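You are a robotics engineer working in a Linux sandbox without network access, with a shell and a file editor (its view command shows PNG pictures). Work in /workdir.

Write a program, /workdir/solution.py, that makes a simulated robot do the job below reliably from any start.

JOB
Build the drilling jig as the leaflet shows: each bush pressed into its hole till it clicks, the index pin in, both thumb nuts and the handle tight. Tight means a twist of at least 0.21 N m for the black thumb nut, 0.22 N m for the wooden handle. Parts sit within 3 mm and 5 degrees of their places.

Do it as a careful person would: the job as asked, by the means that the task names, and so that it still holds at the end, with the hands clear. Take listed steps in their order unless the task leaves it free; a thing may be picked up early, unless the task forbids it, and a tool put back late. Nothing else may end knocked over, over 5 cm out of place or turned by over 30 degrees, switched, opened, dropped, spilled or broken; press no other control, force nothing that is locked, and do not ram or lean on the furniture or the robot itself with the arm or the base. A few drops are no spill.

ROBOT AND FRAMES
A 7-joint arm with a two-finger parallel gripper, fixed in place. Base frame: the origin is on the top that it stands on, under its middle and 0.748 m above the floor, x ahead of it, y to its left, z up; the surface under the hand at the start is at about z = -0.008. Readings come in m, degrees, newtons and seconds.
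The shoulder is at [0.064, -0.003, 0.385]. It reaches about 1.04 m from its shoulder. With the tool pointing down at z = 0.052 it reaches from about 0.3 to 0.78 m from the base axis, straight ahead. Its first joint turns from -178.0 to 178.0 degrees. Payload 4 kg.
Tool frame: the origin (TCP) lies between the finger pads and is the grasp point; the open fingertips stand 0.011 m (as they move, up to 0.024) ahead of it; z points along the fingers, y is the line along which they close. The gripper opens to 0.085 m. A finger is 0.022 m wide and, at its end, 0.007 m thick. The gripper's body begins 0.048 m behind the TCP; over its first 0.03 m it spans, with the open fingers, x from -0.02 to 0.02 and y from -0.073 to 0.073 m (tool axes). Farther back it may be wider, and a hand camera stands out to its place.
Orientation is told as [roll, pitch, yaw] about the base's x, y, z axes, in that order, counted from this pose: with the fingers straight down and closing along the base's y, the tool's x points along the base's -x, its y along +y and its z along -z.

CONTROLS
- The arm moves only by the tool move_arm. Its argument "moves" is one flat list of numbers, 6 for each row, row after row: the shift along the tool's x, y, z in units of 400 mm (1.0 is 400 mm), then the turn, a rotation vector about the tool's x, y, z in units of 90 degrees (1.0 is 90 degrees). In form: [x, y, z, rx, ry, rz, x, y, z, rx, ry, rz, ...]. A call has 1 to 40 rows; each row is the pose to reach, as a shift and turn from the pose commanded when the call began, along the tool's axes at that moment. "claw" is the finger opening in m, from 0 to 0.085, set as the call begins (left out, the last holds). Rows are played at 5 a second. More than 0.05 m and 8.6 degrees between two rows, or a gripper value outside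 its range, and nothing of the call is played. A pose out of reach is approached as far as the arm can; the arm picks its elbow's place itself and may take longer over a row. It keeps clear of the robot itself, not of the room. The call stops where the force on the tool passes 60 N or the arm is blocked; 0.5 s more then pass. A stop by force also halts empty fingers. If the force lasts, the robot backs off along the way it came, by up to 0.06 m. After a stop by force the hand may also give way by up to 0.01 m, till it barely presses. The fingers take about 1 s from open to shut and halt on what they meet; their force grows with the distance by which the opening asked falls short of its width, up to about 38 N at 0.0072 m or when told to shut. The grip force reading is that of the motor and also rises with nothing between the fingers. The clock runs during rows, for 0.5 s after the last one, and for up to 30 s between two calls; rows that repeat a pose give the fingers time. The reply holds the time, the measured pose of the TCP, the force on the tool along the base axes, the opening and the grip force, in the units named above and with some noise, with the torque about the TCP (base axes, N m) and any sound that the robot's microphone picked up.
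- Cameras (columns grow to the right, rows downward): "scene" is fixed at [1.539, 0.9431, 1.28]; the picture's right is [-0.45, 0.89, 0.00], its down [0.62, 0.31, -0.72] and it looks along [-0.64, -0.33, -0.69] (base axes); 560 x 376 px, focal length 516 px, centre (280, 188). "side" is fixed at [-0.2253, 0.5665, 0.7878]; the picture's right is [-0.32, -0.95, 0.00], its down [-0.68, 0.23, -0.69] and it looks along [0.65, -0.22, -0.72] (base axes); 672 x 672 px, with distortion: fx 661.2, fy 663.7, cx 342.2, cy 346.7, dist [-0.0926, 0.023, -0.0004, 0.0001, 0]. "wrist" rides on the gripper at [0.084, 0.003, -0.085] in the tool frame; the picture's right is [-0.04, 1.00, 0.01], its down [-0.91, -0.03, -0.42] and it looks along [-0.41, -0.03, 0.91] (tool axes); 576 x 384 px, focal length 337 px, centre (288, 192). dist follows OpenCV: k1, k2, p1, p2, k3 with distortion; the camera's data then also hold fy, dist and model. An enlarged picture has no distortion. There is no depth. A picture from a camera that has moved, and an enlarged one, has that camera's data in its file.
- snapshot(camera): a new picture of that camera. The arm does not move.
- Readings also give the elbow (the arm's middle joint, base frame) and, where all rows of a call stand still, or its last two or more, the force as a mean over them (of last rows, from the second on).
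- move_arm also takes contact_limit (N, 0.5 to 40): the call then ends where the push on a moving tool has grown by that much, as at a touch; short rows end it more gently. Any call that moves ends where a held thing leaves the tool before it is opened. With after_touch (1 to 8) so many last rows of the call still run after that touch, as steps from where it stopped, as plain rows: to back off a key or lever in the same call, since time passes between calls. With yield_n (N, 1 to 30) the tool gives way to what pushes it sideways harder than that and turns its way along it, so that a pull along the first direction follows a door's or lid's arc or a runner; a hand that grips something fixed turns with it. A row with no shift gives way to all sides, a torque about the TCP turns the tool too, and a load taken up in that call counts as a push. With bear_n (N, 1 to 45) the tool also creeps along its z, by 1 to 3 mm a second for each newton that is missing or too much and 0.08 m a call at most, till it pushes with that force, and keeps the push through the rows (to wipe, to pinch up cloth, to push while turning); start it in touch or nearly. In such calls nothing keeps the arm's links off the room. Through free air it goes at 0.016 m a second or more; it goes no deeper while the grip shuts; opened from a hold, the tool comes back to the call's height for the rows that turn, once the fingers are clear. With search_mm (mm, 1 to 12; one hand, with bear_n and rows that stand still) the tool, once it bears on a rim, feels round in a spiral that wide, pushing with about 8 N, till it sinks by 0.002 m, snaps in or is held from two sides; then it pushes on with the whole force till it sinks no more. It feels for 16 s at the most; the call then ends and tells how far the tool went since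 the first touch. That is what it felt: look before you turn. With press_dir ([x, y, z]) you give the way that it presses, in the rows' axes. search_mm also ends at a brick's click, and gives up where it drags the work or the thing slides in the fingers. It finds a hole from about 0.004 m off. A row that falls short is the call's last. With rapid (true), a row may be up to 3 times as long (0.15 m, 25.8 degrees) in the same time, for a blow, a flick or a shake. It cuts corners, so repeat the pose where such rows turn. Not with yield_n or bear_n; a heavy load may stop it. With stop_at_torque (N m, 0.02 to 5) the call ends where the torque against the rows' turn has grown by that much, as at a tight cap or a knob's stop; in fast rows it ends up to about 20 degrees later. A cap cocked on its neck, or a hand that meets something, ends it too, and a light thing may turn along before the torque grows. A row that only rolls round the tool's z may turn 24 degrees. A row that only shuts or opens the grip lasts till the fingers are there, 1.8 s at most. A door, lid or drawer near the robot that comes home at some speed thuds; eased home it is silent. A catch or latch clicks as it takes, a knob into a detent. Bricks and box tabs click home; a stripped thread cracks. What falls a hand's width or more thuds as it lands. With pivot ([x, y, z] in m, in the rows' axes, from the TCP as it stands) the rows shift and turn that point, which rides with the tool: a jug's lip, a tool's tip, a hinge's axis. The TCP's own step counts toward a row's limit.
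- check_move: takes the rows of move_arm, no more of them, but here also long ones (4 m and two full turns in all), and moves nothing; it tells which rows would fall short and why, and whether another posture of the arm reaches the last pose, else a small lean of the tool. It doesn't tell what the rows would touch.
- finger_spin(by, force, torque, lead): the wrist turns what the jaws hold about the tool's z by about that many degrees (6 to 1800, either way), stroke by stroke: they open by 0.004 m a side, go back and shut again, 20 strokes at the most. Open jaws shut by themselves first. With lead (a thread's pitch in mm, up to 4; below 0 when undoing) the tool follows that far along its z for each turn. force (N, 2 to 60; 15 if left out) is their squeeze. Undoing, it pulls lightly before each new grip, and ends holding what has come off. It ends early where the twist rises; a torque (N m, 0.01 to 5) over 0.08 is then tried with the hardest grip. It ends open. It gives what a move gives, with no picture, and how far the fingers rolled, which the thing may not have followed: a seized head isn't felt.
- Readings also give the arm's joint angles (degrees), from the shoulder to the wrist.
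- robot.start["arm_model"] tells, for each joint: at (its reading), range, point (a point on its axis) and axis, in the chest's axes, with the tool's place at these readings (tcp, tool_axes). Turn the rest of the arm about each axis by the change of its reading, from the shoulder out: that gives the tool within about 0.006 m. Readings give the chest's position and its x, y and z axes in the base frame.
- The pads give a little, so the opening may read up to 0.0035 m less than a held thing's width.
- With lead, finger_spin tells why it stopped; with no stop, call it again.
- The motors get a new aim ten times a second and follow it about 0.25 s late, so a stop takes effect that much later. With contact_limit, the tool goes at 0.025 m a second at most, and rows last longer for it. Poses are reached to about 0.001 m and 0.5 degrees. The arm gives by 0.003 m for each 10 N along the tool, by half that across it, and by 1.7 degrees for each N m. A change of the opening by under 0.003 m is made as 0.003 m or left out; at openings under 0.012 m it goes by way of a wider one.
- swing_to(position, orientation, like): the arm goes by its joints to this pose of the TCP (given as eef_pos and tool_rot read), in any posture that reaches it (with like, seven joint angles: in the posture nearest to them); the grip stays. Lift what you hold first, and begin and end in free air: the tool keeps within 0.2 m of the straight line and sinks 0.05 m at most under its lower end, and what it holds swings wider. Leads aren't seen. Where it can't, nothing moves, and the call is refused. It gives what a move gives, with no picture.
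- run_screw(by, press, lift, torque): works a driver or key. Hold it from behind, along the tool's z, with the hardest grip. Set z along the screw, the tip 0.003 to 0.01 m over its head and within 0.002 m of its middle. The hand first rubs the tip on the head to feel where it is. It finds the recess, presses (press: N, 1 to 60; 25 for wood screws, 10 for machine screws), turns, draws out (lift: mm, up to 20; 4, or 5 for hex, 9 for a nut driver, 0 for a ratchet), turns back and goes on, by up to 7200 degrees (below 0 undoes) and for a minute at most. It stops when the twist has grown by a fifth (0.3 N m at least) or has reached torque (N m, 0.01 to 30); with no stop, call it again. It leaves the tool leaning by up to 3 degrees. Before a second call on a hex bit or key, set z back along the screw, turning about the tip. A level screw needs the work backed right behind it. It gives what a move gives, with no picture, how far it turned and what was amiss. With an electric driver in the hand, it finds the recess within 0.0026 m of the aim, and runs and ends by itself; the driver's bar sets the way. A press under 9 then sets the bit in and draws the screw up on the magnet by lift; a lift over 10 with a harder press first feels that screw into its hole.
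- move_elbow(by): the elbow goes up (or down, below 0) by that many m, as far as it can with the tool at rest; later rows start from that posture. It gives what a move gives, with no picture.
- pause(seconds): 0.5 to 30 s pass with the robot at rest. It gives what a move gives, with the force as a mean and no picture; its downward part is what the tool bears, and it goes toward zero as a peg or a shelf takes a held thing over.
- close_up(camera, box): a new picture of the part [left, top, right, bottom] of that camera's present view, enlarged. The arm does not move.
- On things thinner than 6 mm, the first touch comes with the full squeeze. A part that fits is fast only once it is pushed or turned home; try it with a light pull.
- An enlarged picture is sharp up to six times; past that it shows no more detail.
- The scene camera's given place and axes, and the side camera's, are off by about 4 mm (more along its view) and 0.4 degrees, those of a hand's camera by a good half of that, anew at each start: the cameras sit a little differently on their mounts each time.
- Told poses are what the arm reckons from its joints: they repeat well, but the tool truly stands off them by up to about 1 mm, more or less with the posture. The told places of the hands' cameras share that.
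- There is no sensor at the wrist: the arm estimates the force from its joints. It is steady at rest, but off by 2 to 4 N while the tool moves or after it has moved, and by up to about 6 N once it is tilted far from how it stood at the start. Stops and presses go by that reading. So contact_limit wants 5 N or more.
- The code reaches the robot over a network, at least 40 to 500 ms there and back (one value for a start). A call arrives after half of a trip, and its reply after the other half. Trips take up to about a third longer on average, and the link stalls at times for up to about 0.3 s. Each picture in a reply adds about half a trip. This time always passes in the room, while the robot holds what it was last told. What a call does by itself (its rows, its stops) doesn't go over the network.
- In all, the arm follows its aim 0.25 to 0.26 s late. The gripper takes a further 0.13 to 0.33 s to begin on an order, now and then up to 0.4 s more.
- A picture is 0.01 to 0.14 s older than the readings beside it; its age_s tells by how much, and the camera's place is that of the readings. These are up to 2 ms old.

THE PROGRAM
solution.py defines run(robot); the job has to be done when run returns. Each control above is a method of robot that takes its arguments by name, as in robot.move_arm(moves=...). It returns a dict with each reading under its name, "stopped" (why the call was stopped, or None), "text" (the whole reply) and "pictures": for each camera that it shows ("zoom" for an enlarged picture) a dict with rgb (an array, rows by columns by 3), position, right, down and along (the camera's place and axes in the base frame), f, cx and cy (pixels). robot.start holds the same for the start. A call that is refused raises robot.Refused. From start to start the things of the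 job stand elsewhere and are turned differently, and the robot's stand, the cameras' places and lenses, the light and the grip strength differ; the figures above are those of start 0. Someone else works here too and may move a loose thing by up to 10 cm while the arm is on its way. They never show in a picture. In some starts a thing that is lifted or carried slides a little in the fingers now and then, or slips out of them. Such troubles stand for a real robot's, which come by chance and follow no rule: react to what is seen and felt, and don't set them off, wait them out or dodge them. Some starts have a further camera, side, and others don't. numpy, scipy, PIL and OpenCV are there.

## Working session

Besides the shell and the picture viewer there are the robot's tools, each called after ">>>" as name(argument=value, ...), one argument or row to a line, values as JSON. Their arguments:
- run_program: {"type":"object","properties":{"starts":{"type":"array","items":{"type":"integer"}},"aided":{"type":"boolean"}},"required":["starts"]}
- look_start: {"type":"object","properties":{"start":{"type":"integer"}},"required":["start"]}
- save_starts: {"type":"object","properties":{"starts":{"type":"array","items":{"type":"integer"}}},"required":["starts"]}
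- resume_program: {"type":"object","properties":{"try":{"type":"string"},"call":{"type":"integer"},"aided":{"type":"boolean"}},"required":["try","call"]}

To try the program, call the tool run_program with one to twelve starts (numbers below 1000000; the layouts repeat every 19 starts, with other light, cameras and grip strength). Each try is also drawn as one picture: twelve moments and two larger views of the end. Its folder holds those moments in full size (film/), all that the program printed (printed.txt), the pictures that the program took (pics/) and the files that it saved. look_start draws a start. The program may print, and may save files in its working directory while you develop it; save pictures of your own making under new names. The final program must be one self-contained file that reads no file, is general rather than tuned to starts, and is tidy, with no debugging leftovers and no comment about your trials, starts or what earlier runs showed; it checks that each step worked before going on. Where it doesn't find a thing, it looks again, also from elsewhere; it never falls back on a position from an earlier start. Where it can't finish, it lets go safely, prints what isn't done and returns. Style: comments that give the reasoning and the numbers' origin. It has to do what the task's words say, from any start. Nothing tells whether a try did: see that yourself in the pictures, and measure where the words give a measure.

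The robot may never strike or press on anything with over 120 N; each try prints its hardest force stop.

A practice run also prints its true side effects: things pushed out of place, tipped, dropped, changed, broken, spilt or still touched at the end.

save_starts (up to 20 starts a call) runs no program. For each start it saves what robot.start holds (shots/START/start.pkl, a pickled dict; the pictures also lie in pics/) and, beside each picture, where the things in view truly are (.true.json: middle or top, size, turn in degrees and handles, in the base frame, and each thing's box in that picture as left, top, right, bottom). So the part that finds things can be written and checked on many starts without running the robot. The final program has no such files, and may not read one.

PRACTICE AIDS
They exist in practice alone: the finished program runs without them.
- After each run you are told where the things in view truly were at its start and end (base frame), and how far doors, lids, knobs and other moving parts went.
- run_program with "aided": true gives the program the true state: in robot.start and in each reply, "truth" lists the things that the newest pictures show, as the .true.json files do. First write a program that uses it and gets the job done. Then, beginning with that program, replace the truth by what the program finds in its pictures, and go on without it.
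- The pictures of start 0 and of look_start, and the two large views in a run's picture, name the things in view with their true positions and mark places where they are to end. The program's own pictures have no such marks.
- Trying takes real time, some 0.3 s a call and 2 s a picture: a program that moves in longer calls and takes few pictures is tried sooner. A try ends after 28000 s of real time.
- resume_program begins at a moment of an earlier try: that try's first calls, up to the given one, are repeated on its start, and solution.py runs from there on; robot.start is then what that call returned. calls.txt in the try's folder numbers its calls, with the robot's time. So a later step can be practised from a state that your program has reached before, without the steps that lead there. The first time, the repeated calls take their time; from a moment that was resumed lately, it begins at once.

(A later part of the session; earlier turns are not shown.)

```bash
cd /workdir && cat src/60_bench.py src/70_handling.py
```

```text
# ---------------------------------------------------------------------------
# The bench: what lies where, and the looking that keeps that up to date.
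# ---------------------------------------------------------------------------

TALLEST_THING = 0.28  # the leaflet, with the table's height in doubt
OVER_THE_JIG = 0.14  # with the tool so high, the fingers pass over all but the leaflet
CAMERA_DOWN = np.array([EY, EX, -UP]).T
# A thing is looked at 8 degrees above the picture's middle, clear of the fingertips.
GAZE = pose(axes=turn(EX, 8 * DEG))
# Shares of a thing's edges: a true find shows 0.8 and more of them, a chance one under 0.7.
FOUND, STILL_THERE = 0.76, 0.6


class Missing(Exception):
    """A thing was not found in a search of the whole table."""


class Bench:
    def __init__(self, arm):
        self.arm, self.rng = arm, np.random.default_rng(0)
        self.table, self.table_felt = 0.0, False  # the robot stands on it, about
        self.things = []
        self.emptied = []  # places from which a part was taken
        self.jig = jig_shape([])
        # Before the hand travels on, it rises to this height by the way that it came down.
        self.free_height, self.way_up = TALLEST_THING + 0.1, UP

    def all(self, kind):
        return [thing for thing in self.things if thing.kind is kind]

    def the(self, kind):
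        """A thing of that kind, first one that lies on another. It is sought if none is known."""
        self.search([kind])
        if not self.all(kind):
            raise Missing(f"no {kind.name} is to be seen")
        return max(self.all(kind), key=lambda thing: underside(kind, thing.T) > self.table + 0.01)

    def add(self, kind, T):
        self.things.append(Thing(kind, T))
        return self.things[-1]

    def forget(self, thing):
        self.things = [other for other in self.things if other is not thing]

    def ground(self):
        """Places that are known to be on the table."""
        return np.array(self.emptied + [origin(thing.T) for thing in self.things])

    def shape(self, kind):
        return self.jig if kind is PLATE else kind.shape

    def solids(self, without=None, kinds=FLAT_KINDS + TURNED_KINDS):
        return [solid for thing in self.things if thing is not without and thing.kind in kinds
                for solid in placed(self.shape(thing.kind).solids, thing.T)]

    def screens(self, without=None):
        """All that can stand in the camera's way, apart from the hand."""
        load = self.arm.load
        held = placed(load.kind.shape.solids, self.arm.T @ load.T) if load else []
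        return STAND + self.solids(without) + held

    def room(self, floor=0.0):
        return Room(self.table + (floor if self.all(LEAFLET) else TALLEST_THING), self.solids())

    # -- Getting about --

    def rise(self):
        left = self.free_height - self.arm.T[2, 3]
        if left > 3 * MM:
            self.arm.shift(self.way_up / self.way_up[2] * left, 0.06)

    def travel(self, q):
        """Goes to a posture. With the floor raised so, it also clears parts not yet seen."""
        self.rise()
        self.free_height = -np.inf
        for refusals in range(4):
            stops = self.room(floor=20 * MM).route(self.arm.q, q, self.arm.balls(), self.rng, refusals)
            if stops is None:
                break
            with suppress(Refusal):
                for stop in stops:
                    self.arm.swing(stop, (60 - 12 * refusals) * DEG)
                self.free_height = self.arm.T[2, 3]
                return
        raise Setback("there is no clear way for the arm")

    def go(self, ways, opening, dislike=0.0):
        """Travels to the beginning of the best of the ways, and returns its index.

        Along the way the fingers are that far open.
        """
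        q, cost = self.room().rate(ways, hand_balls(opening), self.arm.q)
        best = np.argmin(cost + dislike)
        if np.isinf((cost + dislike)[best]):
            raise Setback("the arm cannot get there")
        self.rise()
        if not self.arm.load and opening < self.arm.width:
            self.arm.set_opening(opening)
        self.travel(q[best])
        self.way_up = origin(ways[best, 0] - ways[best, -1]) if ways.shape[1] > 1 else UP
        if not self.arm.load:
            self.arm.set_opening(opening)
        return best

    def view(self, point, distance, slants, headings=circle(12), of=None):
        """Aims the camera at a point from one of the slants (degrees), the earlier the better.

        A little chance in the choice lets a second look come from elsewhere.
        """
        towards, rank, farther = grid(headings, range(len(slants)), (0, 0.3)).T
        R = turn(UP, towards) @ turn(EY, -np.take(slants, rank.astype(int)) * DEG) @ CAMERA_DOWN
        eyes = point - R[..., 2] * distance * (1 + farther[:, None])
        patch, solids = point + heading(circle(8)) * 15 * MM, STAND + self.solids(of)
        hidden = behind(solids, patch, eyes[:, None]).mean(1)
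        tools = pose(eyes, R) @ inverse(self.arm.told_mount @ GAZE)
        self.go(tools[:, None], FULL_OPENING,
                0.3 * rank + 5 * (hidden + farther) + 0.3 * self.rng.random(len(tools)))

    # -- Finding things --

    def search(self, kinds, rounds=(1, 2, 3)):
        """Looks over the table, near the hand first, until all of these kinds are known.

        Each round looks from between the last one's views and heeds fainter spots. From
        round 1 on it looks on top of things too, and from round 2 on it doubts the parts it knows.
        """
        focus = np.r_[origin(self.arm.T)[:2], self.table]
        foot = np.r_[SHOULDER[:2], self.table]
        for round_ in rounds:
            # Three rings of views 0.3 m apart cover all that the arm can reach.
            points = [foot + heading(bearing(focus - foot) + angle + round_ * 2.4 / count) * radius
                      for radius, count in ((0.24, 5), (0.5, 10), (0.77, 14))
                      for angle in circle(count)]
            points = [p for p in points if not self.table_felt
                      or norm(p - self.ground()).min() < 0.4 + 0.05 * round_]
            for point in [focus] + sorted(points, key=lambda p: norm(p - focus)):
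                missing = [kind for kind in kinds if len(self.all(kind)) < kinds.count(kind)]
                if not missing:
                    return
                with suppress(Setback):
                    if missing[0] in TURNED_KINDS:
                        self.view(point, 0.42, (20, 30, 10, -15))
                        self.take_stock(round_, missing[0] if round_ else None)
                    else:
                        self.view(point, 0.56, (10, 0, 20))
                        self.note_flats(self.arm.picture(), on_top=round_ > 0)

    def take_stock(self, round_=0, wanted=None):
        """Notes the things in the present view, as thoroughly as that round of a search does."""
        picture = self.arm.picture()
        self.note_flats(picture)
        if not self.table_felt:
            return
        flats = STAND + self.solids(kinds=FLAT_KINDS)
        table = Solid(pose(np.r_[SHOULDER[:2], self.table]), (1.02, 1.02, 0), True)  # within reach
        boards = [solid for solid in flats if not solid.is_round and solid.top() < 0.12]
        for ground in [table] + boards * (round_ > 0):
            known = [solid for solid in (flats if round_ > 1 else self.screens())
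                     if solid.top() > ground.top() + 1 * MM]
            spots = [spot for spot, salience in find_spots(picture, ground.top(), known)
                     if salience > 3 - 0.4 * round_ and ground.distance(spot) < 1 * MM]
            for spot in spots[:16]:
                if round_ > 1 or self.room().solid_gap(spot + UP[None] * 7 * MM, 0) > 4 * MM:
                    self.note_part(spot, wanted)

    def note_flats(self, picture, on_top=False):
        """Checks the known flat things against the picture, and seeks the others in it."""
        for kind in FLAT_KINDS:
            shape, known = self.shape(kind), next(iter(self.all(kind)), None)
            if known and share_in_view(picture, shape, known.T, self.screens(known)) < 0.55:
                continue
            if known:
                with suppress(Setback):
                    self.check(known, picture, 10 * MM)
                    continue
            may_have_fallen = on_top and self.table_felt and kind is FENCE
            for height in (0, 20 * MM, 45 * MM) if may_have_fallen else (0,):
                T, share, in_view = find_flat(picture, kind, shape, self.table + height,
                                              self.screens(), aslant=height > 0)
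                sure = share > FOUND + 0.05 and in_view > 0.6 or share > 0.95 and in_view > 0.45
                if sure and self.can_be_at(kind, T):
                    self.add(kind, T)
                    break
            if known and not self.all(LEAFLET) and kind is LEAFLET:
                self.things.append(known)  # it hardly shows edge on, and is too tall to forget

    def can_be_at(self, kind, T):
        """A flat thing goes through no other, and wood far from the plate is furniture."""
        room = Room(self.table, self.solids(kinds=FLAT_KINDS))
        clear = room.solid_gap(load_balls(kind, T)[:, :3], 0) > -8 * MM
        near = kind is PLATE or any(norm(origin(plate.T - T)) < 0.5 for plate in self.all(PLATE))
        return kind is LEAFLET or clear and near

    def note_part(self, spot, wanted=None):
        """Looks closely at a spot, and notes the turned part that lies there, if any.

        A part of the wanted kind is also sought in the odd poses that a fall can leave it in.
        """
        picture = self.arm.picture(spot + UP * 12 * MM, 50 * MM)
        for plate in self.all(PLATE):  # so that nothing built in is taken for a loose part
            for solid in placed(self.jig.solids, plate.T):
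                if solid.is_round and solid.top() > plate.T[2, 3] + PLATE_TOP + 1 * MM:
                    picture.fill(picture.covered, solid_points(solid))
        screens = self.screens(self.part_at(spot))
        kind, T, share = identify(picture, spot, TURNED_KINDS, screens)
        if wanted and kind and share < FOUND:
            kind, T, share = identify(picture, spot, [wanted], screens, propped=True)
            share -= 0.08  # more freedom makes a chance fit better
        if share < FOUND:
            return None
        self.forget(self.part_at(middle(kind, T)))
        return self.add(kind, T)

    def part_at(self, point):
        return next((thing for thing in self.things if thing.kind in TURNED_KINDS
                     and norm((middle(thing.kind, thing.T) - point)[:2]) < 15 * MM), None)

    def check(self, thing, picture, span=6 * MM):
        """Measures a thing anew in the picture, or forgets it if it is no longer there."""
        rise = 0.3 if thing.kind in TURNED_KINDS else 1 if self.table_felt else 5
        T, share = track(picture, self.shape(thing.kind), thing.T, span, self.screens(thing),
                         rise * MM)
        if share < STILL_THERE:
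            self.forget(thing)
            self.free_height = max(self.free_height, self.table + OVER_THE_JIG)
            raise Setback(f"the {thing.kind.name} is not where it was")
        thing.T = T

    def inspect(self, thing):
        """Takes a close look at a loose thing and at what is round it, and returns it as seen."""
        kind, centre = thing.kind, middle(thing.kind, thing.T)
        if kind in FLAT_KINDS:
            self.view(centre, 0.3, (15, 25, 5, 35), of=thing)
            picture = self.arm.picture()
            try:
                self.check(thing, picture, 10 * MM)
            except Setback:
                self.note_flats(picture, on_top=True)
            self.take_stock()
            found = next(iter(self.all(kind)), None)
        else:
            try:
                self.view(centre, 0.22, (30, 20, 40, 10, -15, 50, -30), of=thing)
            finally:
                self.forget(thing)
            found = self.note_part(np.r_[centre[:2], underside(kind, thing.T)], kind)
            self.take_stock()
        if found not in self.all(kind):
            raise Setback(f"the {kind.name} is not where it was")
        return found

    # -- Measuring --

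    def calibrate(self):
        """Measures how the hand camera truly sits."""
        arm = self.arm
        self.rise()
        arm.set_opening(FULL_OPENING)
        picture = arm.picture()
        picture.covered[:] = 0
        error, share = camera_error(picture, arm.T)
        if share < 0.85:
            self.view(origin(arm.T) * [1, 1, 0], 0.56, (10, 0, 20))  # for another background
            raise Setback("the camera does not see the fingers clearly")
        arm.camera_error = arm.camera_error @ error

    def hover(self, point, height, opening=0.0):
        """Brings the fingertips over a point of the jig, upright if the arm reaches so far."""
        tools, leans = pinches(point, 0, opening, circle(12), (0, 8, 16, 25))
        self.go(descents(tools, height, 3 * MM), opening, 8 * leans)

    def feel_table(self):
        """Measures the table's height with a touch on the plate."""
        self.hover(apply(self.inspect(self.the(PLATE)).T, UP * PLATE_TOP), 30 * MM)
        if self.arm.shift(-UP * 55 * MM, CREEP, TOUCH):
            raise Setback("the plate was not felt where it was seen")
        self.table, self.table_felt = tip_height(self.arm.T, 0) - PLATE_TOP, True
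        for thing in self.things:
            thing.T[2, 3] += self.table - underside(thing.kind, thing.T)

    def read_leaflet(self):
        """The kind of part for each hole, from the colours in the "from above" drawing."""
        leaflet = self.the(LEAFLET)
        facing = bearing(leaflet.T[:, 1]) + np.linspace(-0.9, 0.9, 7)
        self.view(apply(leaflet.T @ PAGE, (0.04, 0.1, 0)), 0.42, (35, 25, 15, 5), facing, leaflet)
        self.check(leaflet, self.arm.picture(), 20 * MM)
        # A head is drawn 9.5 mm wide; a ring at 3.4 mm misses both its rim and its bore.
        dots = np.pad(DRAWING_AT + np.multiply(HOLES, DRAWING_SCALE), ((0, 0), (0, 1)))
        rings = apply(leaflet.T @ PAGE, (dots[:, None] + heading(circle(16)) * 3.4) * MM)
        picture = self.arm.picture(rings.mean((0, 1)), 65 * MM)
        paper = np.percentile(picture.rgb, 85, (0, 1))
        r, g, b = (np.median(sample(picture.rgb, picture.project(rings)), 1) / paper).T
        kinds = list(np.where(g / r < 0.62, PIN, np.where(b / r < 0.72, GOLD, SILVER)))
        if not picture.shows(rings).all() or kinds.count(PIN) != 1:
            raise Setback("the leaflet could not be read")
        self.arm.tint = self.arm.tint * paper / paper[1]  # white paper shows the light's colour
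        return kinds


# ---------------------------------------------------------------------------
# Taking parts up and putting them down.
# ---------------------------------------------------------------------------

LET_GO = 7 * MM  # by which the fingers open to let a part go
SECOND_GRIP = 30.0  # the cost of having to put a part down and take it anew


@dataclass
class Grasp:
    cost: float
    way: np.ndarray
    opening: float
    hold: np.ndarray
    width: float


class Hand:
    def __init__(self, bench):
        self.bench, self.arm = bench, bench.arm
        self.failed_grasps = []  # tool poses to shun, so that the next try differs

    def seat_ways(self, seat, holds):
        """For each hold, the ways that bring the part down into its seat, from all sides."""
        kind, plate = seat.kind, self.bench.the(PLATE).T
        sides = pose(axes=turn(UP, circle(2 if kind is FENCE else 24)))
        home = plate @ seat.T @ sides @ inverse(holds)[..., None, :, :]
        tools = kept_above(home, kind.grip_width, plate[2, 3] + seat.floor)
        # They begin where the part clears the mouth and, later, the empty fingers the part.
        under_mouth = seat.mouth - seat.T[2, 3] - (tools - home)[..., 2, 3]
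        under_top = (plate @ seat.T)[2, 3] + kind.shape.height - tip_height(home, kind.grip_width)
        return descents(tools, np.maximum(under_mouth, under_top + THREAD * seat.screwed) + 14 * MM, 0)

    def seat_costs(self, seat, holds):
        """How awkward it is to fit a part in each of these holds."""
        costs = np.full(len(holds), SECOND_GRIP)
        fitting = lean_of(holds) < (seat.kind.max_lean + 1 * DEG if seat else 0)
        if fitting.any():
            ways = self.seat_ways(seat, holds[fitting])
            _, cost = self.bench.room().rate(np.concatenate(ways),
                                             hand_balls(seat.kind.grip_width + LET_GO), self.arm.q)
            costs[fitting] = cost.reshape(len(ways), -1).min(1) + 6 * lean_of(holds[fitting]) ** 2
        return costs.clip(0, SECOND_GRIP)

    def plan(self, thing, seat):
        """The best grasp of a part, if possible one in which it can go straight to the seat.

        Under an overhang the hand comes in along its fingers instead of straight down. Beside
        a wall it takes the part off its middle, to lay it in the open first, or stands off so
        that one finger sweeps the part toward the other.
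        """
        offsets = np.array([(0, 0), (7, 0), (-7, 0), (0, 12), (0, -12), (0, 20), (0, -20)]) * MM
        for (aside, sweep), slantwise in itertools.product(offsets, (False, True)):
            grasp = min(self.grasps(thing, None if aside else seat, aside, sweep, slantwise),
                        key=lambda grasp: grasp.cost)
            if np.isfinite(grasp.cost):
                break
        return grasp

    def grasps(self, thing, seat, aside, sweep, slantwise):
        """The best grasp for each opening of the fingers.

        A lying part is taken with the tool leaning toward its shank; leaning the other way
        then stands it up. Where the arm has no room for that, it is taken askew or by its
        ends, to be laid down better.
        """
        kind, bench = thing.kind, self.bench
        lying = np.sin(tilt_of(thing.T)) > 0.2
        skews = np.array([0, -12, 12, -25, 25] if lying else range(0, 180, 15)) * DEG
        room = Room(bench.table, bench.solids(thing) + placed(kind.shape.solids, thing.T))
        band = apply(thing.T, UP * kind.grip_at)
        for across in (k for k in (1, 2) if abs(thing.T[2, k]) < (0.75 if kind is FENCE else 0.3)):
            (holds, width), endwise = holds_of(kind, thing.T, across, aside), across == 2
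            turns = skews[:1 if endwise or kind is FENCE else None, None]
            turned = np.array([slid(thing.T, np.r_[0, 0, 0, angle], band) for angle in turns])
            tools = np.concatenate(turned[:, None] @ inverse(holds))
            dislike = np.where(lying & (turns != 0), SECOND_GRIP + 10 * np.abs(turns),
                               self.seat_costs(seat, holds)).ravel()
            holds = inverse(tools) @ thing.T if lying else np.tile(holds, (len(turns), 1, 1))
            head_down = (lean_of(holds) - np.pi / 2).clip(0)  # the lean it takes to lay it down
            dislike += 6 * (lean_of(tools) ** 2 + head_down ** 2) + 4 * endwise
            for failed in self.failed_grasps:
                dislike += 8 * (np.abs(tools - failed).max((1, 2)) < 0.2)
            back = -z_axis(tools) if slantwise else UP
            ways = np.stack([shifted(tools, back * by * MM) for by in (45, 20, 0)], 1)
            ways = ways @ pose(EY * sweep)
            for play in np.array([24, 12, 6]) * MM:
                opening = min(width + 2 * abs(sweep) + play, FULL_OPENING)
                cost = room.rate(ways, hand_balls(opening), self.arm.q)[1] + dislike
                best = cost.argmin()
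                yield Grasp(cost[best], ways[best], opening, holds[best], width)

    def take(self, thing, seat=None):
        """Picks a part up. Tells whether it is held so that it can go to the seat."""
        arm, bench = self.arm, self.bench
        thing = bench.inspect(thing)
        kind, seen_at, grasp = thing.kind, thing.T, self.plan(thing, seat)
        if np.isinf(grasp.cost):
            if seat:
                self.make_room(thing)
            raise Setback(f"the hand cannot get at the {kind.name}")
        self.failed_grasps.append(grasp.way[-1])  # until it has worked
        bench.go(grasp.way[None], grasp.opening)
        # A last look, since it may have been moved meanwhile.
        bench.check(thing, arm.picture(middle(kind, thing.T), 25 * MM + kind.shape.radius))
        way = shifted(grasp.way, middle(kind, thing.T) - middle(kind, seen_at))
        arm.settle(way[0])
        if not arm.move(way[-1], 0.02, TOUCH) and norm(origin(arm.T - way[-1])) > 2 * MM:
            raise Setback(f"the hand met something on its way down to the {kind.name}")
        arm.set_opening(0)
        wider = arm.width - grasp.width  # the pads give up to 3.5 mm; a part askew is wider
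        if not -4 * MM < wider < 10 * MM:
            arm.set_opening(grasp.opening)
            raise Setback(f"the fingers did not get hold of the {kind.name}")
        self.failed_grasps = []
        arm.load = Thing(kind, inverse(arm.T) @ way[-1] @ grasp.hold)
        arm.load.T[1, 3] = grasp.hold[1, 3]  # the jaws have centred it
        if kind is FENCE:
            arm.load.T = squared(kind, arm.load.T)
        bench.forget(thing)
        bench.emptied.append(origin(thing.T))
        bench.rise()
        return grasp.cost < SECOND_GRIP and wider < 1.5 * MM

    def make_room(self, thing):
        """Moves the nearest other part away from a part that is hemmed in."""
        def distance(other):
            return min(solid.distance(middle(thing.kind, thing.T))
                       for solid in placed(other.kind.shape.solids, other.T))

        near = [other for other in self.bench.things
                if other is not thing and other.kind.grip_width and distance(other) < 0.05]
        if near:
            self.take(min(near, key=distance))
            self.put_down()

    def check_hold(self):
        """Measures how the part sits in the fingers. Returns how far that is from before."""
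        arm, load = self.arm, self.arm.load
        size = max(load.kind.shape.radius, load.kind.shape.height / 2)
        picture = arm.picture(middle(load.kind, arm.T @ load.T), size + 14 * MM)
        hold, share = track_in_hand(picture, arm.T, load.kind, load.T)
        if share < STILL_THERE:
            raise Setback(f"the {load.kind.name} is not seen where it was in the fingers")
        corners = load.kind.shape.solids[0].corners()
        change, load.T = norm(apply(hold, corners) - apply(load.T, corners)).max(), hold
        return change

    def correct_hold(self, height):
        """Moves the hold along the camera's line of sight so that the part is so much higher.

        That is the direction which a picture tells least well, and a touch exactly.
        """
        arm = self.arm
        sight = unit(origin(arm.told_mount) - origin(arm.load.T))
        steepness = arm.T[2, :3] @ sight
        if steepness > 0.5:
            arm.load.T = shifted(arm.load.T, sight * height / steepness)

    def let_go(self):
        self.arm.load = None
        self.arm.set_opening(min(self.arm.width + LET_GO, FULL_OPENING))

    def open_rests(self, kind):
        """Poses in which a part can rest in open places on the table, and what is against each."""
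        bench, room, ground = self.bench, self.bench.room(), self.bench.ground()
        spots = bench.rng.dirichlet(np.full(len(ground), 2 / len(ground)), 400) @ ground
        spots[:, 2] = bench.table
        off_best_reach = (np.abs(norm((spots - SHOULDER)[:, :2]) - 0.52) - 0.08).clip(0)
        merit = room.solid_gap(spots[:, None], 0.1) - off_best_reach
        tilts = kind.rests[:2 if kind is NUT else 1]  # a nut is turned over by way of its rim
        rests = np.array([at_rest(kind, tilt, yaw, spot) @ pose(axes=turn(UP, flip))
                          for spot in spots[np.argsort(-merit)[[0, 3, 7, 13, 22, 40]]]
                          for tilt in tilts for yaw in circle(12) for flip in circle(2)])
        gap = room.solid_gap(ball_centres(rests, load_balls(kind, pose())), 0)
        crowding = np.where(gap > 2 * MM, 20 * np.exp(-np.abs(gap) / (8 * MM)), np.inf)
        head_outward = (z_axis(rests) * unit(origin(rests) - SHOULDER)).sum(1)
        return rests, crowding + 3 * tilt_of(rests) + 2 * head_outward

    def put_down(self, seat=None):
        """Lays the part in an open place, if possible so that the next grasp suits the seat."""
        arm, bench, kind = self.arm, self.bench, self.arm.load.kind
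        rests, dislike = self.open_rests(kind)
        opening = min(arm.width + LET_GO, FULL_OPENING)
        # Where the hand cannot lean far enough, the part is set down aslant and tips the rest.
        for aslant in np.array([0, -10, 10, -20, 20, -35, 35, -50, 50, -90, 90]) * DEG:
            parts = rests @ pose(axes=turn(EX if kind is FENCE else EY, aslant))
            lowest = ball_centres(parts, load_balls(kind, pose()))[..., 2].min(1, keepdims=True)
            parts = shifted(parts, UP * (bench.table - lowest) * (aslant != 0))
            tools = kept_above(parts @ inverse(arm.load.T), opening, bench.table + 0.5 * MM)
            ways = descents(tools, 45 * MM, 0)
            cost = bench.room().rate(ways, hand_balls(opening), arm.q)[1] + dislike
            if np.isfinite(cost).any():
                break
        choices = np.argsort(cost)[:np.isfinite(cost).sum().clip(1, 8)]
        best = next((k for k in choices if not seat
                     or self.plan(Thing(kind, rests[k]), seat).cost < SECOND_GRIP), choices[0])
        bench.go(ways[[best]], opening, cost[best])
        if (arm.move(shifted(tools[best], UP * 8 * MM), 0.02, TOUCH)
                and arm.move(shifted(tools[best], -UP * 10 * MM), CREEP, TOUCH)):
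            raise Setback(f"the {kind.name} did not meet the table")
        self.let_go()
        bench.things.insert(0, Thing(kind, rests[best]))  # first, so that it is taken next
```

```bash
cd /workdir && cat src/50_arm.py; cat dev/dbg.py dev/t_job.py dev/t_drop.py; cat dev/lg.sh; cat dev/id_view.py
```

```text
# ---------------------------------------------------------------------------
# The robot's controls.
# ---------------------------------------------------------------------------

ROW_TIME = 0.2
TOUCH = 6.0  # N; the force reading is off by up to 4 N while the arm moves
CREEP = 0.008  # m/s; a stop comes 0.25 s late, which then adds about 4 N


@dataclass(eq=False)
class Thing:
    kind: Kind
    T: np.ndarray


class Refusal(Setback):
    """The robot would not take a call."""


def picture_of(data, error=np.eye(4), tint=1.0):
    axes = Rotation.from_matrix(np.c_[data["right"], data["down"], data["along"]]).as_matrix()
    return Picture(np.minimum(data["rgb"] / tint, 255), pose(data["position"], axes) @ error,
                   data["f"], (data["cx"] - 0.5, data["cy"] - 0.5))


class Arm:
    """The controls in terms of poses, the latest readings, and what the fingers hold."""

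    def __init__(self, robot):
        self.robot = robot
        self.load = None  # the held Thing, with its pose in the tool's frame
        self.sounds = ""
        self.call("pause", seconds=0.5)
        self.lens = picture_of(robot.snapshot(camera="wrist")["pictures"]["wrist"])
        self.told_mount = inverse(self.T) @ self.lens.T
        self.camera_error, self.tint = np.eye(4), np.ones(3)  # until they are measured

    def call(self, control, **arguments):
        try:
            reply = getattr(self.robot, control)(**arguments)
        except self.robot.Refused as refusal:
            raise Refusal(f"{control} was refused: {refusal}") from refusal
        turned = Rotation.from_euler("xyz", reply["tool_rot"], degrees=True).as_matrix()
        self.T = pose(reply["eef_pos"], turned @ TOOL_DOWN)
        self.q = np.array(reply["joint angles"]) * DEG
        self.width, self.stopped = reply["gripper_width"], reply["stopped"] or ""
        self.force = np.array(reply["contact_force"])
        self.sounds += str(reply.get("heard", ""))
        if self.load and ("left the tool" in self.stopped or self.width < 3 * MM):
            name, self.load = self.load.kind.name, None
            raise Setback(f"the {name} slipped out of the fingers")
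        return reply

    def move(self, T, speed=0.12, limit=None):
        """Goes straight to T, or until the push has grown by limit. Tells if it got there."""
        step = inverse(self.T) @ T
        twist = Rotation.from_matrix(axes_of(step)).as_rotvec()
        count = int(min(39, max(norm(origin(step)) / speed / ROW_TIME, norm(twist) / (6 * DEG)))) + 1
        rows = np.linspace(0, np.r_[origin(step) / 0.4, twist / (90 * DEG)], count + 1)[1:]
        options = {"contact_limit": limit} if limit else {}
        self.call("move_arm", moves=rows.ravel().tolist(), **options)
        return not self.stopped

    def shift(self, by, speed=0.12, limit=None):
        return self.move(shifted(self.T, by), speed, limit)

    def settle(self, T):
        """Goes to T and takes out most of the millimetre or so that a single move leaves.

        The joints stick and slip, so a full correction would overshoot.
        """
        self.move(T, 0.06)
        for _ in range(3):
            if norm(origin(T - self.T)[:2]) > 0.25 * MM:
                self.move(shifted(T, 0.3 * origin(self.T - T)), 0.06)
        if norm(origin(T - self.T)) > 4 * MM:
            raise Setback("the arm did not get to its place")

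    def set_opening(self, opening):
        if abs(opening - self.width) > 1 * MM:
            self.call("move_arm", moves=[0.0] * 6, claw=float(opening))

    def swing(self, goal, stride):
        """A straight joint move, in parts short enough that swing_to adds no detour."""
        count = int(np.abs(goal - self.q).max() / stride) + 1
        for q in np.linspace(self.q, goal, count + 1)[1:]:
            T = forward(q)[0]
            angles = Rotation.from_matrix(axes_of(T) @ TOOL_DOWN).as_euler("xyz", degrees=True)
            self.call("swing_to", position=origin(T).tolist(), orientation=angles.tolist(),
                      like=(q / DEG).tolist())
            if self.stopped:
                raise Setback(f"the arm was stopped on its way: {self.stopped}")

    def balls(self):
        """The hand and its load as they are now."""
        balls = hand_balls(self.width)
        return np.vstack([balls, load_balls(self.load.kind, self.load.T)]) if self.load else balls

    def picture(self, point=None, radius=1.0):
        """An enlarged picture of what is within radius of the point, or of the whole view."""
        size = self.lens.size
        centre = half = size / 2
        if point is not None:
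            self.lens.T = self.T @ self.told_mount @ self.camera_error
            half = size * np.clip(radius / self.lens.pixel_size(point) / size[1], 1 / 12, 1 / 2)
            centre = self.lens.project(point).clip(half, size - half)
        box = np.rint(np.r_[centre - half, centre + half]).astype(int).tolist()
        data = self.robot.close_up(camera="wrist", box=box)["pictures"]["zoom"]
        picture = picture_of(data, self.camera_error, self.tint)
        self.T = picture.T @ inverse(self.told_mount @ self.camera_error)  # the newest reading
        picture.cover_hand(self.T, self.width)
        return picture


def solid_points(solid):
    """Points on a solid, 12 mm apart at the most."""
    x, y, z = (np.linspace(-h, h, int(h / (6 * MM)) + 2) for h in solid.half)
    plan = heading(circle(12))[:, :2] * x[-1] if solid.is_round else itertools.product(x, y)
    return apply(solid.T, [(*p, height) for p in plan for height in z])


def load_balls(kind, T):
    """A part at pose T, as balls of no size."""
    points = np.concatenate([solid_points(solid) for solid in placed(kind.shape.solids, T)])
    return np.pad(points, ((0, 0), (0, 1)))



# ======== debug hooks ========
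import pickle, time, functools, traceback, io
np.set_printoptions(suppress=True, linewidth=220, precision=2)
PICS=[]; DEPTH=[0]; CALLS=[0]; NOW=[0.]; EVENTS=[]
def brief(v):
    if isinstance(v,Kind): return v.name
    if isinstance(v,Thing): return f'<{v.kind.name} {brief(v.T)}>'
    if isinstance(v,Picture): return f'pic{getattr(v,"no","?")}'
    if isinstance(v,np.ndarray):
        if v.shape==(4,4):
            t=tilt_of(v)/DEG
            return f'{np.round(origin(v)*1000,1)} t{t:.1f} y{bearing(v[:,0] if t<20 or t>160 else v[:,2])/DEG:.1f}'
        if v.shape==(3,): return str(np.round(v*1000,1))
        if v.shape==(7,): return str(np.round(v/DEG))
        return f'arr{v.shape}'
    if isinstance(v,(float,np.floating)): return f'{v:.4g}'
    if isinstance(v,(tuple,list)):
        if v and isinstance(v[0],Solid): return '-'
        if v is TURNED_KINDS: return 'all'
        return '('+', '.join(brief(x) for x in v[:9])+')'
    if isinstance(v,dict): return '{'+', '.join(f'{brief(k)}:{brief(x)}' for k,x in v.items())+'}'
    if isinstance(v,(str,int,bool,np.bool_,type(None))): return str(v)
    return getattr(v,'name',type(v).__name__)
LOGF=io.StringIO()
def say(*a): _print(f'{NOW[0]:7.1f} #{CALLS[0]:<4d}'+' '*DEPTH[0],*a,file=LOGF)
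import builtins; _print=builtins.print
SAID=[]
def print(*a):
    if SAID.count(a)<2: _print(f'#{CALLS[0]}',*[str(x).replace('Trying again: ','')[:700 if 'File' in str(x) else 70] for x in a])
    SAID.append(a); say('PRINT',*a)
def trace(owner,name,enter=True,when=None):
    f=owner[name] if isinstance(owner,dict) else getattr(owner,name)
    @functools.wraps(f)
    def g(*a,**k):
        sig=name+'('+', '.join([brief(x) for x in a[0 if isinstance(owner,dict) else 1:]]+[f'{n}={brief(x)}' for n,x in k.items()])+')'
        if enter: say(sig)
        DEPTH[0]+=1; t=time.process_time()
        try: r=f(*a,**k)
        except Setback as e:
            DEPTH[0]-=1; say('!!',name if enter else sig,e); raise
        DEPTH[0]-=1
        if (not enter or r is not None) and (when is None or when(r)): say('=' if enter else sig+' =',brief(r),f'[{time.process_time()-t:.1f}s]')
        return r
    if isinstance(owner,dict): owner[name]=g
    else: setattr(owner,name,g)
STD=('t','eef_pos','tool_rot','contact_force','ft_torque','gripper_width','grip_force','stopped','text','pictures','truth','joint angles','elbow','chest position','chest axes','arm_model',"joints allow a turn about the tool's z of",'mean force')
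class Proxy:
    def __init__(s,r): s._r=r; s.start=r.start; s.Refused=r.Refused; s.truth=None
    def __getattr__(s,n):
        def f(**k):
            if time.time()-T0>LIMIT: raise TimeoutError('debug time cap')
            try: r=getattr(s._r,n)(**k)
            except s.Refused as e: say('REFUSED',n,e,'from',brief(BENCH[0].arm.q),'to',np.round(k.get('like',0))); raise
            CALLS[0]+=1; NOW[0]=r.get('t',NOW[0]); s.truth=r.get('truth')
            extra={a:b for a,b in r.items() if a not in STD and not a.startswith('stopped')}
            if 'eef_pos' in r and (r['stopped'] or extra or 'contact_limit' in k or VERBOSE or n=='finger_spin' or norm(np.array(r['contact_force']))>9):
                say('   .',n,{a:b for a,b in k.items() if a not in('moves','position','orientation','like')},np.array(r['eef_pos'])*1000,'F',r['contact_force'],'Tz',r['ft_torque'][2],'w',r['gripper_width'],(r['stopped'] or '')[:70],extra or '')
            return r
        return f
VERBOSE=False; T0=time.time(); LIMIT=2700
_picture=Arm.picture
def _pic(self,point=None,radius=1.0):
    p=_picture(self,point,radius); p.no=len(PICS)
    who=traceback.extract_stack(limit=2)[0].name
    PICS.append(dict(jpg=cv2.imencode('.png',p.rgb.astype(np.uint8))[1],T=p.T,f=p.f,centre=p.centre,tool=self.T,q=self.q,width=self.width,point=point,who=who,call=CALLS[0],truth=self.robot.truth,
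        load=self.load and (self.load.kind.name,self.load.T),things=[(t.kind.name,t.T.copy()) for t in BENCH[0].things],table=BENCH[0].table,err=self.camera_error))
    return p
Arm.picture=_pic
BENCH=[None]
_binit=Bench.__init__
def _bi(self,arm): _binit(self,arm); BENCH[0]=self
Bench.__init__=_bi
G=globals()
for n in('calibrate','read_leaflet','view'): trace(Bench,n)
trace(G,'identify',False); trace(G,'find_flat',False,lambda r:r[1]>.6)
def guarded(body):
    def run(robot):
        t=time.time()
        try: body(Proxy(robot))
        except TimeoutError: print('TIME CAP')
        except Exception: print(traceback.format_exc()[-700:])
        finally:
            b=BENCH[0]; e=b.arm.camera_error
            say('camera error',origin(e)*1000,Rotation.from_matrix(axes_of(e)).as_rotvec()/DEG,'table',b.table*1000)
            for th in b.things: say('  ',th.kind.name,brief(middle(th.kind,th.T)),brief(th.T))
            print('real',round(time.time()-t),'cpu',round(time.process_time()),'pics',len(PICS)); open('log.txt','w').write(LOGF.getvalue())
            pickle.dump(dict(pics=PICS,things=[(t.kind.name,t.T) for t in b.things],err=e,table=b.table),open('log.pkl','wb'))
    return run
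for n in('inspect','feel_table','search'): trace(Bench,n,n!='search',(lambda r:False) if n=='search' else None)
for n in('take','put_down','make_room'): trace(Hand,n)
for n in('assemble','insert','feel','press','tighten','bring_within_reach','check_upright'): trace(Job,n)
trace(Hand,'plan',False)
def _delta(name,k):
    f=G[name]
    def g(*a):
        r=f(*a); d=Rotation.from_matrix(axes_of(r[0])@axes_of(a[k]).T).as_rotvec()/DEG
        say(name,brief(a[0]),type(a[1]).__name__[:4],'d',(origin(r[0])-origin(a[k]))*1e3,d if k==3 else round(d[2],2),f'share {r[1]:.2f}'); return r
    G[name]=g
_delta('track',2); _delta('track_in_hand',3)
_brief=brief
def brief(v): return f'grasp {v.cost:.1f} lean {lean_of(v.way[-1])/DEG:.0f} o{v.opening*1e3:.0f} w{v.width*1e3:.0f} hold {_brief(v.hold)}' if isinstance(v,Grasp) else _brief(v)
_lg=Hand.let_go
SEAT=[None]
_aim=Job.aim
def _aim2(self,seat): SEAT[:]=[self,seat]; return _aim(self,seat)
Job.aim=_aim2
def _letgo(self):
    P=self.bench.all(PLATE)
    if P and self.arm.load and traceback.extract_stack(limit=2)[0].name=='insert':
        seat=SEAT[1]; X=self.arm.T@self.arm.load.T; d=origin(X)-origin(P[0].T@seat.T); y=self.arm.T[:3,1]
        say('LETGO',seat.kind.name,'along,across,up',np.array([d@np.cross(y,UP),d@y,d[2]])*1e3,'cam slant',round(lean_of(self.arm.T@self.arm.told_mount)/DEG),'F',np.array([self.arm.force@np.cross(y,UP),self.arm.force@y]))
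    _lg(self)
Hand.let_go=_letgo
_route=Room.route
def _rt(self,start,goal,*a):
    r=_route(self,start,goal,*a)
    if r and BENCH[0].arm.load:
        st=[start,*r]; P=origin(forward(np.concatenate([np.linspace(a,b,20) for a,b in zip(st,st[1:])]))[0]); d=unit((P[-1]-P[0])*[1,1,0])
        say('ROUTE',len(r),'maxz',round(P[:,2].max(),2),'off',round(np.abs((P-P[0])@np.cross(d,UP)).max(),2),'len',round(norm(np.diff(P,axis=0)).sum(),2),'direct',round(norm(P[-1]-P[0]),2),'dq',round(sum(np.abs(b-a).max() for a,b in zip(st,st[1:]))/DEG))
    return r
Room.route=_rt
run=guarded(run)

_insert=Job.insert; DROPPED=set(); RNG=np.random.default_rng(int(time.time()*1e3)%10**6); LIMIT=5400
def _ins(self,seat):
    if seat.name not in DROPPED and RNG.random()<.45:
        b,arm=self.bench,self.arm; P=b.the(PLATE).T@seat.T
        for _ in range(6):
            s=RNG.uniform(.3,1); at=origin(P)*s+origin(arm.T@arm.load.T)*(1-s); at[2]=b.table+RNG.uniform(.08,.14)
            ways=self.hand.seat_ways(seat,arm.load.T)[:,:1]; ways=shifted(ways,at-origin(ways@arm.load.T))
            try: b.go(ways,.06,RNG.random(len(ways)))
            except Setback:
                if arm.load: continue
                raise
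            DROPPED.add(seat.name); arm.load=None; arm.set_opening(.06); arm.set_opening(0)
            raise Setback(f'TEST drop {seat.kind.name} at {brief(apply(inverse(b.the(PLATE).T),at))}')
    DROPPED.add(seat.name)
    return _insert(self,seat)
Job.insert=_ins
#!/bin/bash
# lg.sh run lo hi [exclude regex]
awk -F'#' -v lo=$2 -v hi=$3 '{split($2,a," "); if (a[1]>=lo && a[1]<=hi) print}' /workdir/runs/$1/log.txt | grep -Ev "${4:-ZZZ}" | sed -e 's/the force on the tool changed.*aske/force/' -e "s/{'contact_limit': 6.0}/L/" -e 's/  */ /g' | grep -v "!! \(assemble\|take\|insert\|inspect\)" | cut -c1-190
import os; os.environ['OMP_NUM_THREADS']=os.environ['OPENBLAS_NUM_THREADS']='1'
import sys; sys.path.insert(0,'/workdir/dev')
from lib import *
ims=[]; _c=sol.share_in_view; LOG=[]
def c(p,shape,T,sc):
    k=[k for k in TURNED_KINDS if k.shape is shape][0]; v=_c(p,shape,T,sc); LOG.append(f'{k.name[:3]}{tilt_of(T)/DEG:.0f}:{refine(p,shape,T,.8*MM,sc)[1]:.2f}/{v:.1f}/{int(k.colour in colours_of(p,k,T))}'); return v
sol.share_in_view=c
for a in sys.argv[1:]:
    run,ii=a.split(':'); P=load(run)['pics']
    for i in ii.split(','):
        kk=None
        if '=' in i: i,kk=i.split('=')
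        d=P[int(i)]; p=lpic(d); b=bench_of(d['things'],d['table']); spot=d['point']-UP*.012; LOG.clear()
        k,T,s=identify(p,spot,[NAMES[kk]] if kk else TURNED_KINDS,b.screens(b.part_at(spot)),bool(kk)); print(run,i,' '.join(LOG))
        ims.append(draw(p,[(k.shape,T)] if k else [],text=f'{run} {i} {k and k.name} {s:.2f}',k=.7))
mont(ims,'/workdir/view/a.png',min(4,len(ims)))
```

```bash
cd /workdir && dev/lg.sh 018_start3 785 1010 '   \. (move_arm|swing)|ROUTE' | head -120
```

```text
 1588.2 #788 = True [5.5s]
 1595.0 #791 PRINT Trying again: TEST drop thumb nut at [-21. 11.3 131.7].
 1595.0 #791 assemble(the thumb nut on the left stud)
 1595.0 #791 bring_within_reach()
 1595.0 #791 view([ 388.5 -153.7 -9.6], 0.42, (20, 30, 10, -15))
 1602.4 #795 track pic252 Flat d [ 0.53 -0.34 1.04] -0.0 share 1.00
 1602.4 #795 track pic252 Asse d [ 0.82 -0.63 0.39] 0.09 share 0.95
 1602.4 #795 find_flat(pic252, fence, Flat, -0.009575, -, aslant=False) = ([659.3 -52. 6.5] t90.0 y-85.9, 0.6819, 0.629) [0.5s]
 1602.4 #795 track pic252 Flat d [-0.3 -1.07 0.26] -0.08 share 0.99
 1602.4 #796 track pic? Turn d [-0.12 0. 0. ] -0.06 share 0.58
 1602.4 #796 track pic? Turn d [ 0.03 -0.01 0.01] 0.09 share 0.47
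 1602.4 #796 track pic? Turn d [-0.04 0.04 -0.03] 0.08 share 0.42
 1602.4 #796 identify(pic253, [ 250.9 -202.1 32.5], all, -) = (gold bush, [ 251.7 -207.2 41.5] t90.0 y8.8, 0.582) [2.5s]
 1602.4 #796 identify(pic253, [ 250.9 -202.1 32.5], (thumb nut), -, propped=True) = (None, None, 0) [1.1s]
 1602.4 #797 track pic? Turn d [ 0.23 0.02 -0.04] -0.13 share 0.42
 1602.4 #797 track pic? Turn d [ 0.02 -0. 0. ] 0.04 share 0.46
 1602.4 #797 track pic? Turn d [-0.14 -0.01 -0.01] -0.03 share 0.45
 1602.4 #797 identify(pic254, [ 346.1 -197.9 32.5], all, -) = (handle, [ 351.9 -178.4 44.2] t78.7 y-176.9, 0.4715) [2.4s]
 1602.4 #797 identify(pic254, [ 346.1 -197.9 32.5], (thumb nut), -, propped=True) = (None, None, 0) [1.1s]
 1602.4 #798 track pic? Turn d [-3.08 -0.38 -0.02] 0.06 share 0.42
 1602.4 #798 track pic? Turn d [ 0.02 -0.03 -0.07] 0.07 share 0.51
 1602.4 #798 track pic? Turn d [-2.89 -1. -0.02] 5.41 share 0.50
 1602.4 #798 identify(pic255, [ 397.9 -192.3 32.5], all, -) = (handle, [ 432.9 -168.7 44.1] t78.7 y-177.1, 0.5101) [2.4s]
 1602.4 #798 identify(pic255, [ 397.9 -192.3 32.5], (thumb nut), -, propped=True) = (None, None, 0) [1.2s]
 1602.4 #799 track pic? Turn d [ 0.18 0. -0.07] -0.12 share 0.44
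 1602.4 #799 track pic? Turn d [ 0. -0.02 -0.05] 0.01 share 0.37
 1602.4 #799 track pic? Turn d [1.95 0.21 0. ] -0.01 share 0.49
 1602.4 #799 identify(pic256, [ 417.5 -192.3 32.5], all, -) = (gold bush, [ 421.9 -188.6 38.4] t79.4 y16.5, 0.4924) [2.6s]
 1602.4 #799 identify(pic256, [ 417.5 -192.3 32.5], (thumb nut), -, propped=True) = (None, None, 0) [1.2s]
 1602.4 #800 track pic? Turn d [-0.17 0.1 -0.01] -3.18 share 0.74
 1602.4 #800 track pic? Turn d [ 0.31 0.16 -0.01] -3.44 share 0.72
 1602.4 #800 track pic? Turn d [ 0.03 0.08 -0.01] 0.05 share 0.57
 1602.4 #800 track pic? Turn d [-0.21 0.23 0.03] -0.34 share 0.56
 1602.4 #800 identify(pic257, [473.5 -72.9 14.5], all, -) = (spacer, [478.6 -75.6 27.5] t90.0 y93.9, 0.741) [2.2s]
 1602.4 #800 track pic? Turn d [-0.35 0.73 -0. ] 2.71 share 0.60
 1602.4 #800 track pic? Turn d [-0.35 -0.5 0.02] -1.88 share 0.56
 1602.4 #800 track pic? Turn d [ 0. -0.01 -0. ] -0.0 share 0.58
 1602.4 #800 identify(pic257, [473.5 -72.9 14.5], (thumb nut), -, propped=True) = (thumb nut, [474.7 -63.5 27.1] t79.5 y-80.3, 0.5991) [2.2s]
 1602.4 #801 track pic? Turn d [-0.23 0.03 -0. ] 0.04 share 0.62
 1602.4 #801 track pic? Turn d [ 0.05 -0.01 0.02] 0.14 share 0.68
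 1602.4 #801 track pic? Turn d [ 0.85 0.32 -0.02] 1.29 share 0.59
 1602.4 #801 identify(pic258, [ 245.3 -100.9 14.5], all, -) = (spacer, [ 238.6 -104.2 27.6] t90.0 y101.2, 0.6779) [2.2s]
 1602.4 #801 track pic? Turn d [0.01 0.01 0.01] -0.0 share 0.58
 1602.4 #801 track pic? Turn d [-0.02 0.14 0.01] 0.06 share 0.54
 1602.4 #801 track pic? Turn d [-0.9 -1.88 0.01] -0.69 share 0.52
 1602.4 #801 identify(pic258, [ 245.3 -100.9 14.5], (thumb nut), -, propped=True) = (thumb nut, [ 244.1 -113.6 25.4] t63.8 y-172.8, 0.5755) [2.6s]
 1602.4 #802 track pic? Turn d [-1.34 -0.22 -0. ] -1.62 share 0.64
 1602.4 #802 track pic? Turn d [-1.12 -0.18 -0. ] -1.58 share 0.64
 1602.4 #802 track pic? Turn d [-0.01 -0.03 0.01] -0.08 share 0.64
 1602.4 #802 track pic? Turn d [ 0.7 -0.82 0.01] -3.81 share 0.58
 1602.4 #802 track pic? Turn d [ 0. -0. -0.] 0.0 share 0.59
 1602.4 #802 track pic? Turn d [ 0. 0. -0.] 0.14 share 0.59
 1602.4 #802 identify(pic259, [341.9 -88.3 14.5], all, -) = (thumb nut, [ 357.1 -100.6 29.2] t90.0 y97.4, 0.6357) [3.3s]
 1602.4 #802 track pic? Turn d [ 0. -0.05 0. ] 0.07 share 0.40
 1602.4 #802 track pic? Turn d [-0.23 -1.66 -0.02] -12.83 share 0.49
 1602.4 #802 track pic? Turn d [-1.07 -0.99 -0.02] 11.22 share 0.40
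 1602.4 #802 identify(pic259, [341.9 -88.3 14.5], (thumb nut), -, propped=True) = (thumb nut, [ 346.4 -100.3 26.2] t76.7 y-178.2, 0.4939) [2.6s]
 1602.4 #803 track pic? Turn d [ 0.65 0.09 -0. ] 0.1 share 0.67
 1602.4 #803 track pic? Turn d [ 0.67 0.1 -0. ] 0.1 share 0.67
 1602.4 #803 track pic? Turn d [-0.12 0.35 0.01] -1.06 share 0.55
 1602.4 #803 track pic? Turn d [-0.03 0.04 0.01] -0.19 share 0.64
 1602.4 #803 track pic? Turn d [ 0. -0. 0.] -0.02 share 0.61
 1602.4 #803 track pic? Turn d [ 0.9 0.33 -0. ] 4.26 share 0.60
 1602.4 #803 identify(pic260, [371.3 -85.5 14.5], all, -) = (thumb nut, [389. -96.6 29.2] t90.0 y98.5, 0.6414) [3.5s]
 1602.4 #803 track pic? Turn d [ 1.44 1.25 -0.01] -8.06 share 0.48
 1602.4 #803 track pic? Turn d [-0.04 0. -0.01] 0.28 share 0.51
 1602.4 #803 track pic? Turn d [ 0.17 -0.15 0.01] 0.89 share 0.54
 1602.4 #803 identify(pic260, [371.3 -85.5 14.5], (thumb nut), -, propped=True) = (thumb nut, [365.6 -97.4 31.1] t94.6 y6.6, 0.5426) [2.7s]
 1602.4 #804 track pic? Turn d [-0.07 -0.03 0.01] -0.1 share 0.73
 1602.4 #804 track pic? Turn d [-0.08 -0.03 0.01] -0.1 share 0.72
 1602.4 #804 track pic? Turn d [-0.08 0.07 -0.01] -0.74 share 0.59
 1602.4 #804 track pic? Turn d [ 0.02 0.05 -0.02] 0.5 share 0.62
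 1602.4 #804 track pic? Turn d [ 0.01 0.02 -0.02] 0.07 share 0.60
 1602.4 #804 identify(pic261, [311.1 -92.5 14.5], all, -) = (spacer, [328.9 -86.1 27.6] t90.0 y-80.5, 0.7252) [3.0s]
 1602.4 #804 track pic? Turn d [-1.33 -0.16 -0.01] -0.0 share 0.46
 1602.4 #804 track pic? Turn d [ 1.15 -1.34 -0.01] 4.92 share 0.49
 1602.4 #804 track pic? Turn d [ 0.74 -2.83 0. ] 11.97 share 0.46
 1602.4 #804 identify(pic261, [311.1 -92.5 14.5], (thumb nut), -, propped=True) = (thumb nut, [ 316.6 -103.5 27.9] t75.3 y-177.2, 0.4925) [2.7s]
 1602.4 #805 track pic? Turn d [ 0.02 0.05 -0.05] 0.27 share 0.63
 1602.4 #805 track pic? Turn d [-0.03 0.02 0. ] 0.06 share 0.43
 1602.4 #805 track pic? Turn d [-0.06 -0.09 -0. ] 0.75 share 0.51
 1602.4 #805 track pic? Turn d [ 0.08 -0.14 -0.01] -9.38 share 0.64
 1602.4 #805 identify(pic262, [ 393.7 -138.7 14.5], all, -) = (thumb nut, [ 381.5 -131.2 21. ] t46.5 y10.6, 0.6318) [2.7s]
 1602.4 #805 track pic? Turn d [-0. -0.01 -0.02] -0.0 share 0.72
 1602.4 #805 track pic? Turn d [ 0.01 0.01 -0.02] -0.14 share 0.85
 1602.4 #805 track pic? Turn d [0. 0.02 0.05] -0.0 share 0.37
 1602.4 #805 track pic? Turn d [-0.02 -0.03 -0.02] -0.02 share 0.67
 1602.4 #805 identify(pic262, [ 393.7 -138.7 14.5], (thumb nut), -, propped=True) = (thumb nut, [ 394.4 -136.2 35.2] t151.9 y130.9, 0.7246) [2.9s]
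 1602.4 #806 track pic? Turn d [0.05 0.04 0.01] 0.74 share 0.72
 1602.4 #806 track pic? Turn d [0.26 0.03 0. ] 1.01 share 0.71
 1602.4 #806 track pic? Turn d [-0.13 -0.01 0.01] 0.39 share 0.58
 1602.4 #806 track pic? Turn d [-0.03 0.05 -0.01] 0.07 share 0.58
 1602.4 #806 track pic? Turn d [ 0.35 1.73 -0.01] -4.9 share 0.59
 1602.4 #806 identify(pic263, [432.9 -77.1 14.5], all, -) = (spacer, [448.3 -71.3 27.6] t90.0 y-79.2, 0.72) [2.8s]
 1602.4 #806 track pic? Turn d [-3.38 -1.27 0. ] 11.15 share 0.59
 1602.4 #806 track pic? Turn d [-3.19 -1.1 0.02] -3.43 share 0.61
 1602.4 #806 track pic? Turn d [-2.44 -0.66 -0.01] 0.58 share 0.50
 1602.4 #806 identify(pic263, [432.9 -77.1 14.5], (thumb nut), -, propped=True) = (thumb nut, [452. -88.3 31.5] t90.4 y98.7, 0.6069) [2.3s]
 1602.4 #807 track pic? Turn d [0.06 0.01 0. ] -0.12 share 0.36
 1602.4 #807 track pic? Turn d [ 0.61 0.9 -0.01] 3.62 share 0.29
 1602.4 #807 track pic? Turn d [ 0.27 0.54 -0.01] 3.63 share 0.29
 1602.4 #807 identify(pic264, [ 235.5 -169.5 14.5], all, -) = (None, None, 0) [2.2s]
 1602.4 #808 track pic? Turn d [-2.78 -3.24 -0.03] 3.44 share 0.49
 1602.4 #808 track pic? Turn d [-0. -0.02 0.01] -0.01 share 0.34
 1602.4 #808 track pic? Turn d [-0.24 -0.27 0.03] -1.08 share 0.45
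 1602.4 #808 identify(pic265, [ 500.1 -144.3 14.5], all, -) = (None, None, 0) [2.8s]
 1602.4 #809 track pic? Turn d [-0.08 0.01 -0. ] 0.2 share 0.31
 1602.4 #809 track pic? Turn d [0. 0.01 0. ] -0.05 share 0.35
 1602.4 #809 track pic? Turn d [ 2.94 0.3 -0.02] 1.18 share 0.30
 1602.4 #809 identify(pic266, [ 639.3 -127.4 12. ], all, -) = (None, None, 0) [2.5s]
 1602.4 #810 track pic? Turn d [-0.16 -0.03 -0.01] -0.3 share 0.32
 1602.4 #810 identify(pic267, [ 600.1 -128.8 12. ], all, -) = (None, None, 0) [1.6s]
 1602.4 #811 track pic? Turn d [0.13 0.01 0.01] 0.2 share 0.32
 1602.4 #811 track pic? Turn d [-3.12 2.12 0.01] -9.11 share 0.31
 1602.4 #811 track pic? Turn d [-0.1 3.48 -0.02] 8.91 share 0.33
 1602.4 #811 identify(pic268, [ 677.1 -124.6 12. ], all, -) = (None, None, 0) [2.7s]
 1602.4 #812 track pic? Turn d [ 3.22 -0.47 0. ] -1.85 share 0.39
 1602.4 #812 track pic? Turn d [-0.16 0.04 0.01] 0.14 share 0.32
 1602.4 #812 track pic? Turn d [ 1.69 2.42 -0.01] 1.87 share 0.33
 1602.4 #812 identify(pic269, [635.1 -74.2 12. ], all, -) = (None, None, 0) [2.2s]
```

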